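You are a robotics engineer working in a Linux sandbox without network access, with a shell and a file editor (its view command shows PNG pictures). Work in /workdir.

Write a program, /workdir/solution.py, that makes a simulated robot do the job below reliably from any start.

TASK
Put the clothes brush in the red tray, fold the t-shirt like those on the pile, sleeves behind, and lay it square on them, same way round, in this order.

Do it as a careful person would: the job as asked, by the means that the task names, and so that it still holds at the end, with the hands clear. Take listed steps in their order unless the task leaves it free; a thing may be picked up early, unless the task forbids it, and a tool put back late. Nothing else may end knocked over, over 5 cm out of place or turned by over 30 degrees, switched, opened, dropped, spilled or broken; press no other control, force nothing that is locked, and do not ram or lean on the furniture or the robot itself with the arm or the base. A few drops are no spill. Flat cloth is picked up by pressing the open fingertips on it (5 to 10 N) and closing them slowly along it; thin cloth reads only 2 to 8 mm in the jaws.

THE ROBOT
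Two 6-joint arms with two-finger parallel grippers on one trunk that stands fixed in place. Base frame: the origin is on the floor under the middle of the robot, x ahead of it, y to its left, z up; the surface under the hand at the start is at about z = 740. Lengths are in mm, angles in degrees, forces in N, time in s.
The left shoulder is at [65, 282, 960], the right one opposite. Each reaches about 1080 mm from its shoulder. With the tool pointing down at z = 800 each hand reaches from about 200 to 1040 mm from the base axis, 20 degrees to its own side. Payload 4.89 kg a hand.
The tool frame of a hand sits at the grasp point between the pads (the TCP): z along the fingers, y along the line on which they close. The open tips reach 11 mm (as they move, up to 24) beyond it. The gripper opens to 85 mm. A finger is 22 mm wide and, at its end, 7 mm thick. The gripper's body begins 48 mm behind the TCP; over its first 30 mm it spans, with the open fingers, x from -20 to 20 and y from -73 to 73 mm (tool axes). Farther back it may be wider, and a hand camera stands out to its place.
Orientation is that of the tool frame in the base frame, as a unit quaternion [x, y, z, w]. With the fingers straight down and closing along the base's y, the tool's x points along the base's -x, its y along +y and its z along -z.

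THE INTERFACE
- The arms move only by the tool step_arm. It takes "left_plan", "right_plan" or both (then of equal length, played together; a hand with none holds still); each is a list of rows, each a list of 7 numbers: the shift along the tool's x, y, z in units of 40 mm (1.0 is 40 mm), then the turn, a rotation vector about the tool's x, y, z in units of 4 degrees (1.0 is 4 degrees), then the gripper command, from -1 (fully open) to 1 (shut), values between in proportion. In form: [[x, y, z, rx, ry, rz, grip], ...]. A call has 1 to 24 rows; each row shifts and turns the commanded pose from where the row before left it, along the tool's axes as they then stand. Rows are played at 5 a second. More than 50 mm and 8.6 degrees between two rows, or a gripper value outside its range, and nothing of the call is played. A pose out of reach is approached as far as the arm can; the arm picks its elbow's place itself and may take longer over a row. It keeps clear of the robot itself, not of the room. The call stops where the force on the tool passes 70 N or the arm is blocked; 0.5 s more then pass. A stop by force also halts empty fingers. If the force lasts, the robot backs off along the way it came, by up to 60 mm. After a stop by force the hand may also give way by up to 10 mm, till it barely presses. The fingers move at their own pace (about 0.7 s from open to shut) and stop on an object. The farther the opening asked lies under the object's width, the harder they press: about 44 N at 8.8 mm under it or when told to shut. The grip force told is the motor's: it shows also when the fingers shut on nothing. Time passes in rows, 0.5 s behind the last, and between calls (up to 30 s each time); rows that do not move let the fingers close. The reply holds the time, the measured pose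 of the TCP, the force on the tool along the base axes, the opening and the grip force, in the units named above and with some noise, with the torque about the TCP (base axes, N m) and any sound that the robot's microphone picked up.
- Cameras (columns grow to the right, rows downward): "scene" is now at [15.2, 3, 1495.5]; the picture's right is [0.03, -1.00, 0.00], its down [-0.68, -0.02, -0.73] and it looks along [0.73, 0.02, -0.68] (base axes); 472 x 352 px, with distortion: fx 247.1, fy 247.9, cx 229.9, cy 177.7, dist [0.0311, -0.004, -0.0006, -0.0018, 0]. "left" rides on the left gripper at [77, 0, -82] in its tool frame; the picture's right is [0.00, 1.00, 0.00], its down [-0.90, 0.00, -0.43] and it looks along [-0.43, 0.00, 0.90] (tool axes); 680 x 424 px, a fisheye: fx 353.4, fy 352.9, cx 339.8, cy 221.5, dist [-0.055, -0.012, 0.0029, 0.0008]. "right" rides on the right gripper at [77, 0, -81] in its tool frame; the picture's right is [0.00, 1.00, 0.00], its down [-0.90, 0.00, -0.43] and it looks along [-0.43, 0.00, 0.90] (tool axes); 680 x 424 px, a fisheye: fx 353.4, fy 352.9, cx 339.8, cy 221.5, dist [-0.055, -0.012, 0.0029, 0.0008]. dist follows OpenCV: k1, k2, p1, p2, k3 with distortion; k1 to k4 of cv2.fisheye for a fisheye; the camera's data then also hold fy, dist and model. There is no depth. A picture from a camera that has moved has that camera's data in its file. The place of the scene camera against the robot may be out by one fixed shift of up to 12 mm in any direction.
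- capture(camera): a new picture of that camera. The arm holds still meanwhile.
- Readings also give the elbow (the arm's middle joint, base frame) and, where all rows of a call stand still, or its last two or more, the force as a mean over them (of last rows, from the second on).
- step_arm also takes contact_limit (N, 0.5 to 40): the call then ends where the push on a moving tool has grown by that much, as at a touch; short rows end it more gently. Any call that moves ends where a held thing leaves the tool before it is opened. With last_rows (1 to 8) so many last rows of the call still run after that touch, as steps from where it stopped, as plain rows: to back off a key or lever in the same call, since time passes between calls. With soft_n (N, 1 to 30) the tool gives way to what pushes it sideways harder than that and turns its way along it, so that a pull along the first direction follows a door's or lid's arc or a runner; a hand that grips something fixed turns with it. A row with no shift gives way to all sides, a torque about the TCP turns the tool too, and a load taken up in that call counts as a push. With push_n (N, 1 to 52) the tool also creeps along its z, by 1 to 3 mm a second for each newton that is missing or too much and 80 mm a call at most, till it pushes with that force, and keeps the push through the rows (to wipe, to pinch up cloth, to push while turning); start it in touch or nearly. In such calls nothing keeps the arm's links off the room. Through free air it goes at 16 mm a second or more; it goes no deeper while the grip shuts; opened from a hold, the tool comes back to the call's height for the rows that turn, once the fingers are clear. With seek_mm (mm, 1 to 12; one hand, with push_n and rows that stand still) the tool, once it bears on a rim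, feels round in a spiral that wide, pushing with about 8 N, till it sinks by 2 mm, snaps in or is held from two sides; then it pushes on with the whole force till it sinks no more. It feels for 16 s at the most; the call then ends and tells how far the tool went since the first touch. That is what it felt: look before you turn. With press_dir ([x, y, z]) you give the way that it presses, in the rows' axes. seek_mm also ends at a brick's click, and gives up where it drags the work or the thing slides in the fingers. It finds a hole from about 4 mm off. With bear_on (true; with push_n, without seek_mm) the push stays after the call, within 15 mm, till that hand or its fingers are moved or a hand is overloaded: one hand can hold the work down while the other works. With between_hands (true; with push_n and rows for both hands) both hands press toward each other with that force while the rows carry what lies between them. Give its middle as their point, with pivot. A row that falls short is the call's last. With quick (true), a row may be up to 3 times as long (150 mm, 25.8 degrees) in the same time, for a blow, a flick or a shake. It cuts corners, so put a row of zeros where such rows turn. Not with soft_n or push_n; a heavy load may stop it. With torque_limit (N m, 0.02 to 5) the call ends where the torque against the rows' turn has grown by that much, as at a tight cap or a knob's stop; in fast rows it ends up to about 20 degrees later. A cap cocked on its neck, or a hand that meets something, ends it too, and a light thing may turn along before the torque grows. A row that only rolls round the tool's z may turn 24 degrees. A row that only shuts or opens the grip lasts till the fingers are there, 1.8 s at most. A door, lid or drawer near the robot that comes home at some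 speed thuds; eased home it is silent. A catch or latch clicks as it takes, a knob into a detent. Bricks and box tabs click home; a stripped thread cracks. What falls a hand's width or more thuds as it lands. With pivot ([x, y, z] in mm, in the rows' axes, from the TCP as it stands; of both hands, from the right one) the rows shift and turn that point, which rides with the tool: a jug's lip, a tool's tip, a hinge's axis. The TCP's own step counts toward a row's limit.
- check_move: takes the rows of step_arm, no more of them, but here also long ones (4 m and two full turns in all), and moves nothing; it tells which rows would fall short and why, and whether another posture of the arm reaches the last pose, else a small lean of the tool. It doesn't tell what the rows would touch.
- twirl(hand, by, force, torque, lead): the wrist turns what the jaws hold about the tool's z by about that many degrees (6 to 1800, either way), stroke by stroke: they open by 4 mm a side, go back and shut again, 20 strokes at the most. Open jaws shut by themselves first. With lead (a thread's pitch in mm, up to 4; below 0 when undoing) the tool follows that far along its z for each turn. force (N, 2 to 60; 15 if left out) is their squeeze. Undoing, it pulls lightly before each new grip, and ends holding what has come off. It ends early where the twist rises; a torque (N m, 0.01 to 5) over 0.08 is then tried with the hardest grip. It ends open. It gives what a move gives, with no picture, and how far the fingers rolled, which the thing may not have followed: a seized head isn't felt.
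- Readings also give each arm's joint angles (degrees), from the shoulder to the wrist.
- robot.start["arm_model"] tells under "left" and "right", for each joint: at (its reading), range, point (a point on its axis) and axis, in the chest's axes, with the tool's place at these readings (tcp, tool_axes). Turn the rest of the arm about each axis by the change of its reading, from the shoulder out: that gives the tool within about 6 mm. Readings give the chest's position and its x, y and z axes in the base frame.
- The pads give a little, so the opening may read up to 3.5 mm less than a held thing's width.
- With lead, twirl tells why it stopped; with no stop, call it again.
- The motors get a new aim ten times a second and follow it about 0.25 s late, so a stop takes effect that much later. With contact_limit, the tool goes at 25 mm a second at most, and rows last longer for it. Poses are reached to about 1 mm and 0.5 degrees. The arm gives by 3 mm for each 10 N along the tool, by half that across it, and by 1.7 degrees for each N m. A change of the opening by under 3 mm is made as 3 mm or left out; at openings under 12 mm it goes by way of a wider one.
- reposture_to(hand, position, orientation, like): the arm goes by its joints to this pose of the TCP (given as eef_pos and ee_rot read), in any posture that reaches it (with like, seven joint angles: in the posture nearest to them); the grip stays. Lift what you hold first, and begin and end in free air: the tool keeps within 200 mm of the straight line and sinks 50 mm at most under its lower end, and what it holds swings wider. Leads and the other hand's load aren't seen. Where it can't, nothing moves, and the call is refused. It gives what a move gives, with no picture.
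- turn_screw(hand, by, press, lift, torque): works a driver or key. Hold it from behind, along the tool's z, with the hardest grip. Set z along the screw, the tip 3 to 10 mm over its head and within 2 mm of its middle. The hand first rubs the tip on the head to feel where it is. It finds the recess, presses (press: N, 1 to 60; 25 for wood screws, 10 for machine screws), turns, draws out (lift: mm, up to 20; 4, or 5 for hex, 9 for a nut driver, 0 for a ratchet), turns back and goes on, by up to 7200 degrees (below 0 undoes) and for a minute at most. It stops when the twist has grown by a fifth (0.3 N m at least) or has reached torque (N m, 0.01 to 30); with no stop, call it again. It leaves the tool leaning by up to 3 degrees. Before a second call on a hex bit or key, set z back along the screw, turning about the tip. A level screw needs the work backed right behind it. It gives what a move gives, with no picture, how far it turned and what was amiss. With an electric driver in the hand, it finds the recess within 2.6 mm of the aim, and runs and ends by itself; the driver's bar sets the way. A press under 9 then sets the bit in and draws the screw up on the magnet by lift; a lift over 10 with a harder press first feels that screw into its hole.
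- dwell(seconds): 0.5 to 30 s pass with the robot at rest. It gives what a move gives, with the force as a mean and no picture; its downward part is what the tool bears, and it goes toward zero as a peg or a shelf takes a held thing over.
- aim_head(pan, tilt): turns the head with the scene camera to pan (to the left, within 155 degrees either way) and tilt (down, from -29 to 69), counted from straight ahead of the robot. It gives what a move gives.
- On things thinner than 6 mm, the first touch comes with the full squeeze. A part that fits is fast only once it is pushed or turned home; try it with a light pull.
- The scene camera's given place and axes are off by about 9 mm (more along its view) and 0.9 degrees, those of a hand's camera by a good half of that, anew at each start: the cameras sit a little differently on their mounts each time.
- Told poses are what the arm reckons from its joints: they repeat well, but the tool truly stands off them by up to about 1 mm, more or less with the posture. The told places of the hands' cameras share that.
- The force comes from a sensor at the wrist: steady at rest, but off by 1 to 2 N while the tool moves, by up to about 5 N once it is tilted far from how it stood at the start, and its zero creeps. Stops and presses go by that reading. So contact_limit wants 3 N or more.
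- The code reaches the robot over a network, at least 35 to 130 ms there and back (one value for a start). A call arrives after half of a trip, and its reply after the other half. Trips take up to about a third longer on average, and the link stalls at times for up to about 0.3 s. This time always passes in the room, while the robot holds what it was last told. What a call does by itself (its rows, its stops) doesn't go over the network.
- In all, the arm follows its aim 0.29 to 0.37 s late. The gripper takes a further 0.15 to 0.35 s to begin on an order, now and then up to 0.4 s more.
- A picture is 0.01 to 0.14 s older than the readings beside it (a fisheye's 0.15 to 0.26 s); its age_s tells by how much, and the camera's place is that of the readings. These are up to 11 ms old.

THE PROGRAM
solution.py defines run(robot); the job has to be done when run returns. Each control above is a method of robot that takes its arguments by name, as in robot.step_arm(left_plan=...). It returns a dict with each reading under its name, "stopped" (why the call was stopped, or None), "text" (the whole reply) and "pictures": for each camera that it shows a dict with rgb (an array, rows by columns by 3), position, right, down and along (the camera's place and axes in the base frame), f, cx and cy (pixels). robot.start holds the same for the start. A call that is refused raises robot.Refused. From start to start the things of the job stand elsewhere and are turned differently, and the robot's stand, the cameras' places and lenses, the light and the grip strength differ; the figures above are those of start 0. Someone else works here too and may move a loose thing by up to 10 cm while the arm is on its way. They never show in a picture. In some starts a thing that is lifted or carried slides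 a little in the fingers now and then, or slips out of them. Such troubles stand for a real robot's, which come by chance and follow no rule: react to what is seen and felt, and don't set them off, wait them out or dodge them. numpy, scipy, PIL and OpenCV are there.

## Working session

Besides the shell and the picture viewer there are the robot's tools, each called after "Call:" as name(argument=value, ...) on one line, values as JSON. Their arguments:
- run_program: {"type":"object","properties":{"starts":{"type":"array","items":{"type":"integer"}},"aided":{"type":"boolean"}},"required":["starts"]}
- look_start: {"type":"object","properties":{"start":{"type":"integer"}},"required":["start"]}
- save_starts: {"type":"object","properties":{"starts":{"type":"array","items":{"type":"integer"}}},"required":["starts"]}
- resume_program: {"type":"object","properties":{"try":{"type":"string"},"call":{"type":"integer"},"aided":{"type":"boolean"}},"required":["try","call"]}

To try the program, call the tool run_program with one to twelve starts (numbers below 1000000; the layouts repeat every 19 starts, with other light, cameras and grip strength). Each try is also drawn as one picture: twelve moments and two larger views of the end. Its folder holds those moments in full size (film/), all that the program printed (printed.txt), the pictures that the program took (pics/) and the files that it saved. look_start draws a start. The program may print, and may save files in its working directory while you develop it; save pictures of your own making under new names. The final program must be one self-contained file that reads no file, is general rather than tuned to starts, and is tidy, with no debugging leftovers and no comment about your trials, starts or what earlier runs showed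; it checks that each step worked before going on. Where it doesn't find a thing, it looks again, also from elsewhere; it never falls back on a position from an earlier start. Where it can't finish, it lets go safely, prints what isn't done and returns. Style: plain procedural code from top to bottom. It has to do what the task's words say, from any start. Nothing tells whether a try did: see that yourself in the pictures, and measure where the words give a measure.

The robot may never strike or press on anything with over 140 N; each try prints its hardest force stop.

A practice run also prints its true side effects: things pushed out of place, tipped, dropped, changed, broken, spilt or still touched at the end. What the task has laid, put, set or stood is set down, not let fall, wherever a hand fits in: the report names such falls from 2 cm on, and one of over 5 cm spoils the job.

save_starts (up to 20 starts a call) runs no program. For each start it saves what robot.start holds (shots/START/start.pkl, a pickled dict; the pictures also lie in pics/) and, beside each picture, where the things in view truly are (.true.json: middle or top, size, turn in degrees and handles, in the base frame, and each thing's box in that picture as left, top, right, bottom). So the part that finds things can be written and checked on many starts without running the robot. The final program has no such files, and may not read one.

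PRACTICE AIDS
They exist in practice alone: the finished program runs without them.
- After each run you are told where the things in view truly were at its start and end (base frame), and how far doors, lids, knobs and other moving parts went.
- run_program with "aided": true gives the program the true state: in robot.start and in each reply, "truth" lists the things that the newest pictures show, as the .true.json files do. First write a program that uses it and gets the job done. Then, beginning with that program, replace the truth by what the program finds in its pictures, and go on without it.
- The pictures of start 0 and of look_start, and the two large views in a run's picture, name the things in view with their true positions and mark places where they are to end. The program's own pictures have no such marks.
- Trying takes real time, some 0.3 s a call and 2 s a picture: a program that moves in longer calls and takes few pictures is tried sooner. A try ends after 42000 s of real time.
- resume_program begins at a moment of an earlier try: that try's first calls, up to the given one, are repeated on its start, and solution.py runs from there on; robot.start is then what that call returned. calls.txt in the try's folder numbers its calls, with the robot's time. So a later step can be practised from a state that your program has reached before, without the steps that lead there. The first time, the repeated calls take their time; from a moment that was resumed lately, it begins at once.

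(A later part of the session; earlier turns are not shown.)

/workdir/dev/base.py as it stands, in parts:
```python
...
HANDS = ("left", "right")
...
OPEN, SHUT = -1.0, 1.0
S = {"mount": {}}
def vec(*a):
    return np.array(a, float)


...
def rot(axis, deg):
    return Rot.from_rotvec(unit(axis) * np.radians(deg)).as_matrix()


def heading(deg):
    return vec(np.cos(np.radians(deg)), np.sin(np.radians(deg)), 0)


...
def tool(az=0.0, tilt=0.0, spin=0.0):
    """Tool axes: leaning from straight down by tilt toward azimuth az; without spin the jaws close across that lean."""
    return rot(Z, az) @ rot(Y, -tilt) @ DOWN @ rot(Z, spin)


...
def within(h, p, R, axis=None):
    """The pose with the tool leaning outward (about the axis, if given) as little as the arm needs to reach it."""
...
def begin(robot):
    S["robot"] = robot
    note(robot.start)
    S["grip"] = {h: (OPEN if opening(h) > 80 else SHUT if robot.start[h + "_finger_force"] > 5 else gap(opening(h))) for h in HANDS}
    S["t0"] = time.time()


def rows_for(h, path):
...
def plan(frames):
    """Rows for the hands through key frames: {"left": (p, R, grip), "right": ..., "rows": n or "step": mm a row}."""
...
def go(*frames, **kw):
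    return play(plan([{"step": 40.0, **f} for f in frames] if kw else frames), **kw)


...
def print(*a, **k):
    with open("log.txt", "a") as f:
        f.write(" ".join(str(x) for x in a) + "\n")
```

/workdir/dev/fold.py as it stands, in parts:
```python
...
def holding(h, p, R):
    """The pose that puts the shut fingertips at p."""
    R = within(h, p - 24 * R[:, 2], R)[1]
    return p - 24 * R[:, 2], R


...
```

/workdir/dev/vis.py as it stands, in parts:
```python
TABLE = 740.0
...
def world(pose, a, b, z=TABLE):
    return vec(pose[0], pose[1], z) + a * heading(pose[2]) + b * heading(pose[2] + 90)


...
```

View /workdir/v/a.png

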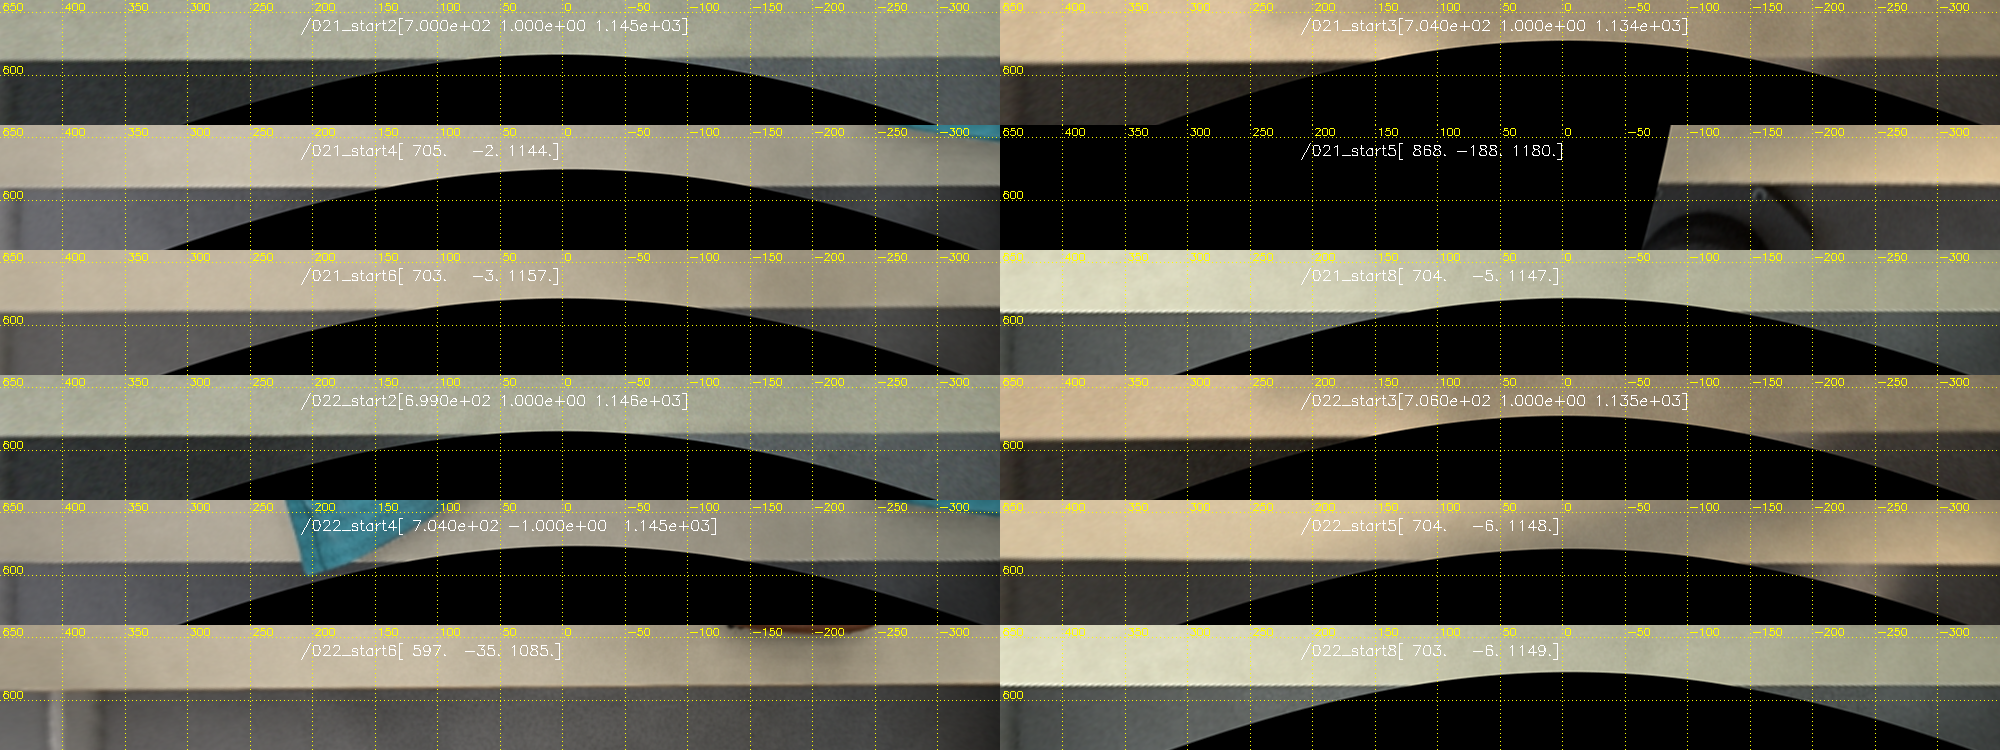

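```bash
cd /workdir/dev && cat k1.py; cat mock.py | head -90; for s in 2 3 5 6 8; do c=$(grep "STEP lay_flat" ../runs/022_start$s/log.txt | head -1 | awk '{print $4}'); echo $s $c $(grep " $c s" ../runs/022_start$s/calls.txt); done
```

```text
def on_line(pose, b, z, lean, step=100):
    out = {}
    for h, a in (("left", -163), ("right", 99)):
        out[h] = within(h, world(pose, a, b, z), rot(heading(pose[2]), -lean[h]) @ tool(pose[2]))
    return {**out, "step": step}


def chk(tag, frames):
    paths = plan(frames)
    r = S["robot"].check_move(**{h + "_plan": rows_for(h, p) for h, p in paths.items()})
    print(tag, len(paths["left"]), "tilt", [round(np.degrees(np.arccos(min(1, -paths[h][-1][1][2, 2])))) for h in HANDS], r["text"][:300].replace("\n", " / "))


def run(robot):
    np.set_printoptions(suppress=True, linewidth=200)
    begin(robot)
    L0, L1 = {"left": 0, "right": 0}, {"left": 5, "right": -20}
    home = {"right": (vec(850, -100, 1100), tool(0), SHUT), "left": (vec(600, 300, 1100), tool(0), SHUT)}
    for th, y in ((-10, 108), (-10, 150), (-20, 150), (0, 108), (0, 150)):
        go(home)
        pose = vec(*world(vec(640, y, th), 163, 0)[:2], th)
        for tilt in (0, 20):
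            fr = lambda z: {h: within(h, world(pose, a, 0, z), tool(th, tilt if h == "left" else 0), heading(th + 90)) for h, a in (("left", -163), ("right", 99))}
            chk(f"pinch {th} {y} {tilt}", [fr(950), fr(815), fr(765)])
            chk(f"lift {th} {y} {tilt}", [fr(950), fr(815), on_line(pose, 0, 1000, L1), on_line(pose, -100, 1280, L1)])
    for phi in (0, -12, 13):
        for y0 in (-200, -260, -310):
            go(home)
            pose = vec(725, y0, phi)
            try:
                go(on_line(vec(770, -50, -10), 0, 1250, L1), on_line(pose, -47, 1320, L1))
            except Trouble as t:
                print(phi, y0, "start", t)
                continue
            for lean in (L0, L1):
                chk(f"z {phi} {y0} {lean}", [on_line(pose, 113, 1167, lean), on_line(pose, 225, 1073, lean), on_line(pose, 20, 940, lean, 50), on_line(pose, -141, 812, lean, 50)])
"""Kinematic stand-in with painted pictures, to catch coding and reach errors before a slow run."""
import sys, os, json, pickle, builtins
os.chdir('/tmp'); open('log.txt','w').close()
exec(open('/workdir/solution.py').read())
say0=print
print=builtins.print
np.set_printoptions(suppress=True, linewidth=200)
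start=pickle.load(open('/workdir/shots/0/start.pkl','rb'))
half=[(-24,0),(-22,30),(-14,57),(-1,74),(-14,88),(-48,170),(-76,230),(-171,350),(-279,287),(-274,238),(-665,232)]
SHAPE=np.array(half[::-1]+[(a,-b) for a,b in half[1:]],float)
STRIP=np.array([(-665,141),(-20,141),(0,75),(-18,40),(-18,-40),(0,-75),(-20,-141),(-665,-141)],float)
PILEP=np.array([(-360,137),(-20,137),(0,75),(-18,40),(-18,-40),(0,-75),(-20,-137),(-360,-137)],float)
class Mock:
    class Refused(Exception): pass
    def __init__(s):
        s.start=start; s.P={h:np.array(start[h+'_eef_pos'],float) for h in HANDS}; s.R={h:Rot.from_quat(start[h+'_ee_rot']).as_matrix() for h in HANDS}
        s.o={h:85 for h in HANDS}; s.t=0; s.things=[]; s.scene=None
    def reply(s):
        r={'clock':round(s.t,1),'stopped':None,'text':''}
        for h in HANDS: r.update({h+'_eef_pos':s.P[h].round(1).tolist(),h+'_ee_rot':Rot.from_matrix(s.R[h]).as_quat(),h+'_opening':s.o[h],h+'_wrist_force':[0,0,0]})
        return r
    def step_arm(s,quick=False,**kw):
        for h in HANDS:
            rows=kw.get(h+'_plan')
            if not rows: continue
            assert len(rows)<=24
            if 'contact_limit' in kw: rows=rows[:len(rows)//2+1]
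            for r in rows:
                r=np.array(r); k=3 if quick else 1
                assert np.linalg.norm(r[:3])*40<=50*k+1e-6 and np.linalg.norm(r[3:6])*4<=8.6*k+1e-6,r
                assert not (quick and 'push_n' in kw)
                s.P[h]=s.P[h]+s.R[h]@r[:3]*40; s.R[h]=s.R[h]@Rot.from_rotvec(np.radians(4*r[3:6])).as_matrix()
                s.o[h]=max(4,(1-r[6])*42.5)
                j,m=arm_joints(h,s.P[h],s.R[h])
                if m<0 or abs(j[5])>165 or not 20<j[4]<160 or j[2]>150: print('   !!',h,s.P[h].round(),j.round(),round(m))
            n=len(rows)
        s.t+=0.2*n+0.6
        if 'left_plan' in kw and 'right_plan' in kw: assert len(kw['left_plan'])==len(kw['right_plan'])
        print('   ->',*(f"{h[0]} {s.P[h].round()} tilt {np.degrees(np.arccos(np.clip(-s.R[h][2,2],-1,1))):.0f} j7 {arm_joints(h,s.P[h],s.R[h])[0][5]:.0f}" for h in HANDS),'t',round(s.t))
        return s.reply()
    def capture(s,camera):
        if camera=='scene':
            pic=json.load(open(s.scene+'.json')); pic={k:np.array(v) if isinstance(v,list) else v for k,v in pic.items()}; pic['rgb']=cv2.imread(s.scene+'.png')[...,::-1].copy()
        else:
            pic=dict(start['pictures'][camera]); R=s.R[camera]
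            pic.update(position=s.P[camera]+R@vec(77,0,-82),right=R[:,1],down=R@unit(vec(-.9,0,-.43)),along=R@unit(vec(-.43,0,.9)))
            im=np.full((424,680,3),(190,175,150),np.uint8)
            for shape,pose,z in s.things:
                def poly(Q,c):
                    Q=np.vstack([np.linspace(a,b,12) for a,b in zip(Q,np.roll(Q,-1,0))])
                    uv=project(pic,world(pose,Q[:,:1],Q[:,1:],z),1.55); uv=uv[uv[:,0]>-900]
                    if len(uv)>2: cv2.fillPoly(im,[uv.astype(np.int32)],c)
                poly(shape,(60,150,160))
                t=np.linspace(0,6.28,10)
                for k,c in zip((2,1,0,-1,-2),((230,80,160),(240,130,60),(245,215,60),(60,180,100),(60,110,230))): poly(np.stack([-200+19*np.cos(t),27*k+10*np.sin(t)],1),c)
                poly(np.array([(-235,-70),(-235,70),(-260,70),(-260,-70.)]),(235,235,235))
            pic['rgb']=im
        return {**s.reply(),'pictures':{camera:pic}}
def truth(*a): return None
HALF=np.array([(-362,238)]+[p for p in half[::-1] if p[0]>-300]+[(a,-b) for a,b in half[1:] if a>-300]+[(-362,-238)],float)
for way in (1,-1):
    m=Mock(); begin(m); S['pile']=vec(930,-380,-12 if way>0 else 13); S['mount']={}
    pile=lambda p:(PILEP,vec(*world(p,180,0)[:2],p[2]),777)
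    def step(f,things=(),scene='/workdir/runs/014_start9/pics/102_scene'):
        print('STEP',f.__name__); m.things=[pile(S['pile']),*things]; m.scene=scene; f()
    go(stretch(710,750,-250,900)); go({h:(None,None,SHUT) for h in HANDS})
    real_tail=take_tail; real_shows=shows_print
    shows_print=lambda *a:False
    def take_tail():
        real_tail(); go({'left':carry('left',750,100,770),'right':carry('right',760,-620,890)}); m.things=[pile(S['pile']),(SHAPE,vec(800,-40,-141),744)]
    step(take_sleeves,[(SHAPE,vec(800,-40,-141),744)])
    take_tail=real_tail
    step(lay_flat)
    step(take_cross_fold,[(SHAPE,vec(1335+way*35,130,way*3),744)])
    step(fold_across)
    step(measure_half,[(HALF,vec(*world(HALF_FOLD,358,0)[:2],-15),747)])
    real_see=see_pile
    def see_pile():
        global n
        n+=1
        if n==2: S['pile']=vec(725,-255,S['pile'][2])
        if n==4: S['pile']=S['home']+(3,3,0)
        m.things=[pile(S['pile'])]
        return real_see()
    n=0
    step(fetch_pile); step(take_fold_line); step(fold_sides); step(check_stack)
    see_pile=real_see; go(stretch(500,650,130,1300)); go({h:(None,None,SHUT) for h in HANDS}); step(gather)
2 118.2 73 118.2 s step_arm
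3 123.2 73 123.2 s step_arm
5 150.2 86 150.2 s step_arm
6 128.0 80 128.0 s step_arm
8 124.8 73 124.8 s step_arm
```

```bash
cd /workdir/dev && cat > k3.py <<'EOF'


def chk(tag, frames):
    paths = plan(frames)
    r = S["robot"].check_move(**{h + "_plan": rows_for(h, p[:24]) for h, p in paths.items()})
    print(tag, len(paths["left"]), "tilt", [round(np.degrees(np.arccos(min(1, -paths[h][-1][1][2, 2])))) for h in HANDS], r["text"][:260].replace("\n", " / "))


def run(robot):
    np.set_printoptions(suppress=True, linewidth=200)
    begin(robot)
    home = {"right": (vec(850, -100, 1100), tool(0), SHUT), "left": (vec(600, 300, 1100), tool(0), SHUT)}
    go(home)
    for th in (0, -5, -10):
        for y in (160, 210, 260):
            half = vec(645 - 3.9 * th * 0.6, y, th)
            C, A = world(half, 10, -155), world(half, 262, -155)
            for tilt in (10, 18, 26):
                fr = lambda z: {h: within(h, p + z * Z, tool(th, tilt if h == "left" else 0), heading(th + 90)) for h, p in (("left", C), ("right", A))}
                def at(pose, b, z):
                    return {"left": holding("left", world(pose, -161, b, z), tool(pose[2], 10)), "right": holding("right", world(pose, 252 - 161, b, z), rot(heading(pose[2]), 15) @ tool(pose[2]))}
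                lying = vec(*(C + 161 * heading(th))[:2], th)
                chk(f"pinch {th} {y} {tilt}", [fr(200), fr(80), fr(26)])
                chk(f"   lift", [fr(200), fr(26), at(lying, 10, TABLE + 150), at(lying, -40, TABLE + 420), at(vec(760, -50, -10), 0, 1320)])
EOF
./mk.sh base.py cam.py vis.py rig.py unf.py fold.py k3.py
```

```text
(no output)
```

Call:
run_program(starts=[0], aided=true)

```text
start 0: the program ran to its end; ended at 8 s after 55 calls; force stops 0; side effects: none; picture: runs/023_start0/film.png
truly, at the start (base frame, mm): clothes brush middle [912.0, -353.0, 795.0], turned -80.0 degrees; tee caddy top [804.0, 438.0, 744.0], turned -97.0 degrees; teal t-shirt middle [847.0, -29.0, 784.0], its own corners (two of the hem, then the upper outer ends) [[855.0, -122.0, 743.0], [829.0, -18.0, 742.0], [972.0, -109.0, 752.0], [788.0, -97.0, 741.0]], the middle of its top edge [879.0, 81.0, 744.0], 12% lying open; red tray middle [804.0, 438.0, 757.0], turned -97.0 degrees; folded teal t-shirt middle [922.0, -371.0, 769.0], turned -94.0 degrees; folded teal t-shirt middle [916.0, -365.0, 750.0], turned -96.0 degrees
truly, at the end (base frame, mm): clothes brush middle [912.0, -353.0, 795.0], turned -80.0 degrees; tee caddy top [804.0, 438.0, 744.0], turned -97.0 degrees; teal t-shirt middle [847.0, -29.0, 784.0], its own corners (two of the hem, then the upper outer ends) [[855.0, -122.0, 743.0], [829.0, -18.0, 742.0], [972.0, -109.0, 752.0], [788.0, -97.0, 741.0]], the middle of its top edge [879.0, 81.0, 744.0], 12% lying open; red tray middle [804.0, 438.0, 757.0], turned -97.0 degrees; folded teal t-shirt middle [922.0, -371.0, 769.0], turned -94.0 degrees; folded teal t-shirt middle [916.0, -365.0, 750.0], turned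 -96.0 degrees
```

```bash
cd /workdir/dev && cat ../runs/023_start0/log.txt | cut -c1-250
```

```text
   rows 3 quick True took 1.6 miss 1 
pinch 0 160 10 7 tilt [10, 10] every row is in reach
   lift 13 tilt [14, 42] every row is in reach
pinch 0 160 18 7 tilt [18, 10] every row is in reach
   lift 13 tilt [14, 42] every row is in reach
pinch 0 160 26 7 tilt [26, 10] every row is in reach
   lift 13 tilt [14, 42] every row is in reach
pinch 0 210 10 6 tilt [10, 18] every row is in reach
   lift 12 tilt [14, 42] every row is in reach
pinch 0 210 18 6 tilt [18, 18] every row is in reach
   lift 12 tilt [14, 42] every row is in reach
pinch 0 210 26 6 tilt [26, 18] every row is in reach
   lift 12 tilt [14, 42] every row is in reach
pinch 0 260 10 6 tilt [10, 28] every row is in reach
   lift 13 tilt [14, 42] every row is in reach
pinch 0 260 18 6 tilt [18, 28] left hand would fall short: row 3 (row 3: the arm would meet the other arm; short by 11.0 mm and 1.0 degrees; another posture of the arm reaches the last pose) / right hand would fall short: row 4 (row 4: the arm would 
   lift 13 tilt [14, 42] left hand would fall short: row 3 (row 3: the arm would meet the other arm; short by 11.0 mm and 1.0 degrees; another posture of the arm reaches the last pose) / right hand would fall short: row 4 (row 4: the arm would meet t
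pinch 0 260 26 6 tilt [26, 28] every row is in reach
   lift 13 tilt [14, 42] every row is in reach
pinch -5 160 10 7 tilt [10, 8] every row is in reach
   lift 13 tilt [14, 42] every row is in reach
pinch -5 160 18 7 tilt [18, 8] every row is in reach
   lift 13 tilt [14, 42] every row is in reach
pinch -5 160 26 7 tilt [26, 8] every row is in reach
   lift 13 tilt [14, 42] every row is in reach
pinch -5 210 10 6 tilt [10, 14] every row is in reach
   lift 12 tilt [14, 42] every row is in reach
pinch -5 210 18 6 tilt [18, 14] every row is in reach
   lift 12 tilt [14, 42] every row is in reach
pinch -5 210 26 6 tilt [26, 14] every row is in reach
   lift 12 tilt [14, 42] every row is in reach
pinch -5 260 10 6 tilt [10, 24] every row is in reach
   lift 12 tilt [14, 42] every row is in reach
pinch -5 260 18 6 tilt [18, 24] every row is in reach
   lift 12 tilt [14, 42] every row is in reach
pinch -5 260 26 6 tilt [26, 24] every row is in reach
   lift 12 tilt [14, 42] every row is in reach
pinch -10 160 10 7 tilt [10, 4] every row is in reach
   lift 13 tilt [14, 42] every row is in reach
pinch -10 160 18 7 tilt [18, 4] every row is in reach
   lift 13 tilt [14, 42] every row is in reach
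pinch -10 160 26 7 tilt [26, 4] every row is in reach
   lift 13 tilt [14, 42] every row is in reach
pinch -10 210 10 6 tilt [10, 10] every row is in reach
   lift 12 tilt [14, 42] every row is in reach
pinch -10 210 18 6 tilt [18, 10] every row is in reach
   lift 12 tilt [14, 42] every row is in reach
pinch -10 210 26 6 tilt [26, 10] every row is in reach
   lift 12 tilt [14, 42] every row is in reach
pinch -10 260 10 6 tilt [10, 20] every row is in reach
   lift 12 tilt [14, 42] every row is in reach
pinch -10 260 18 6 tilt [18, 20] every row is in reach
   lift 12 tilt [14, 42] every row is in reach
pinch -10 260 26 6 tilt [26, 20] every row is in reach
   lift 12 tilt [14, 42] every row is in reach
```

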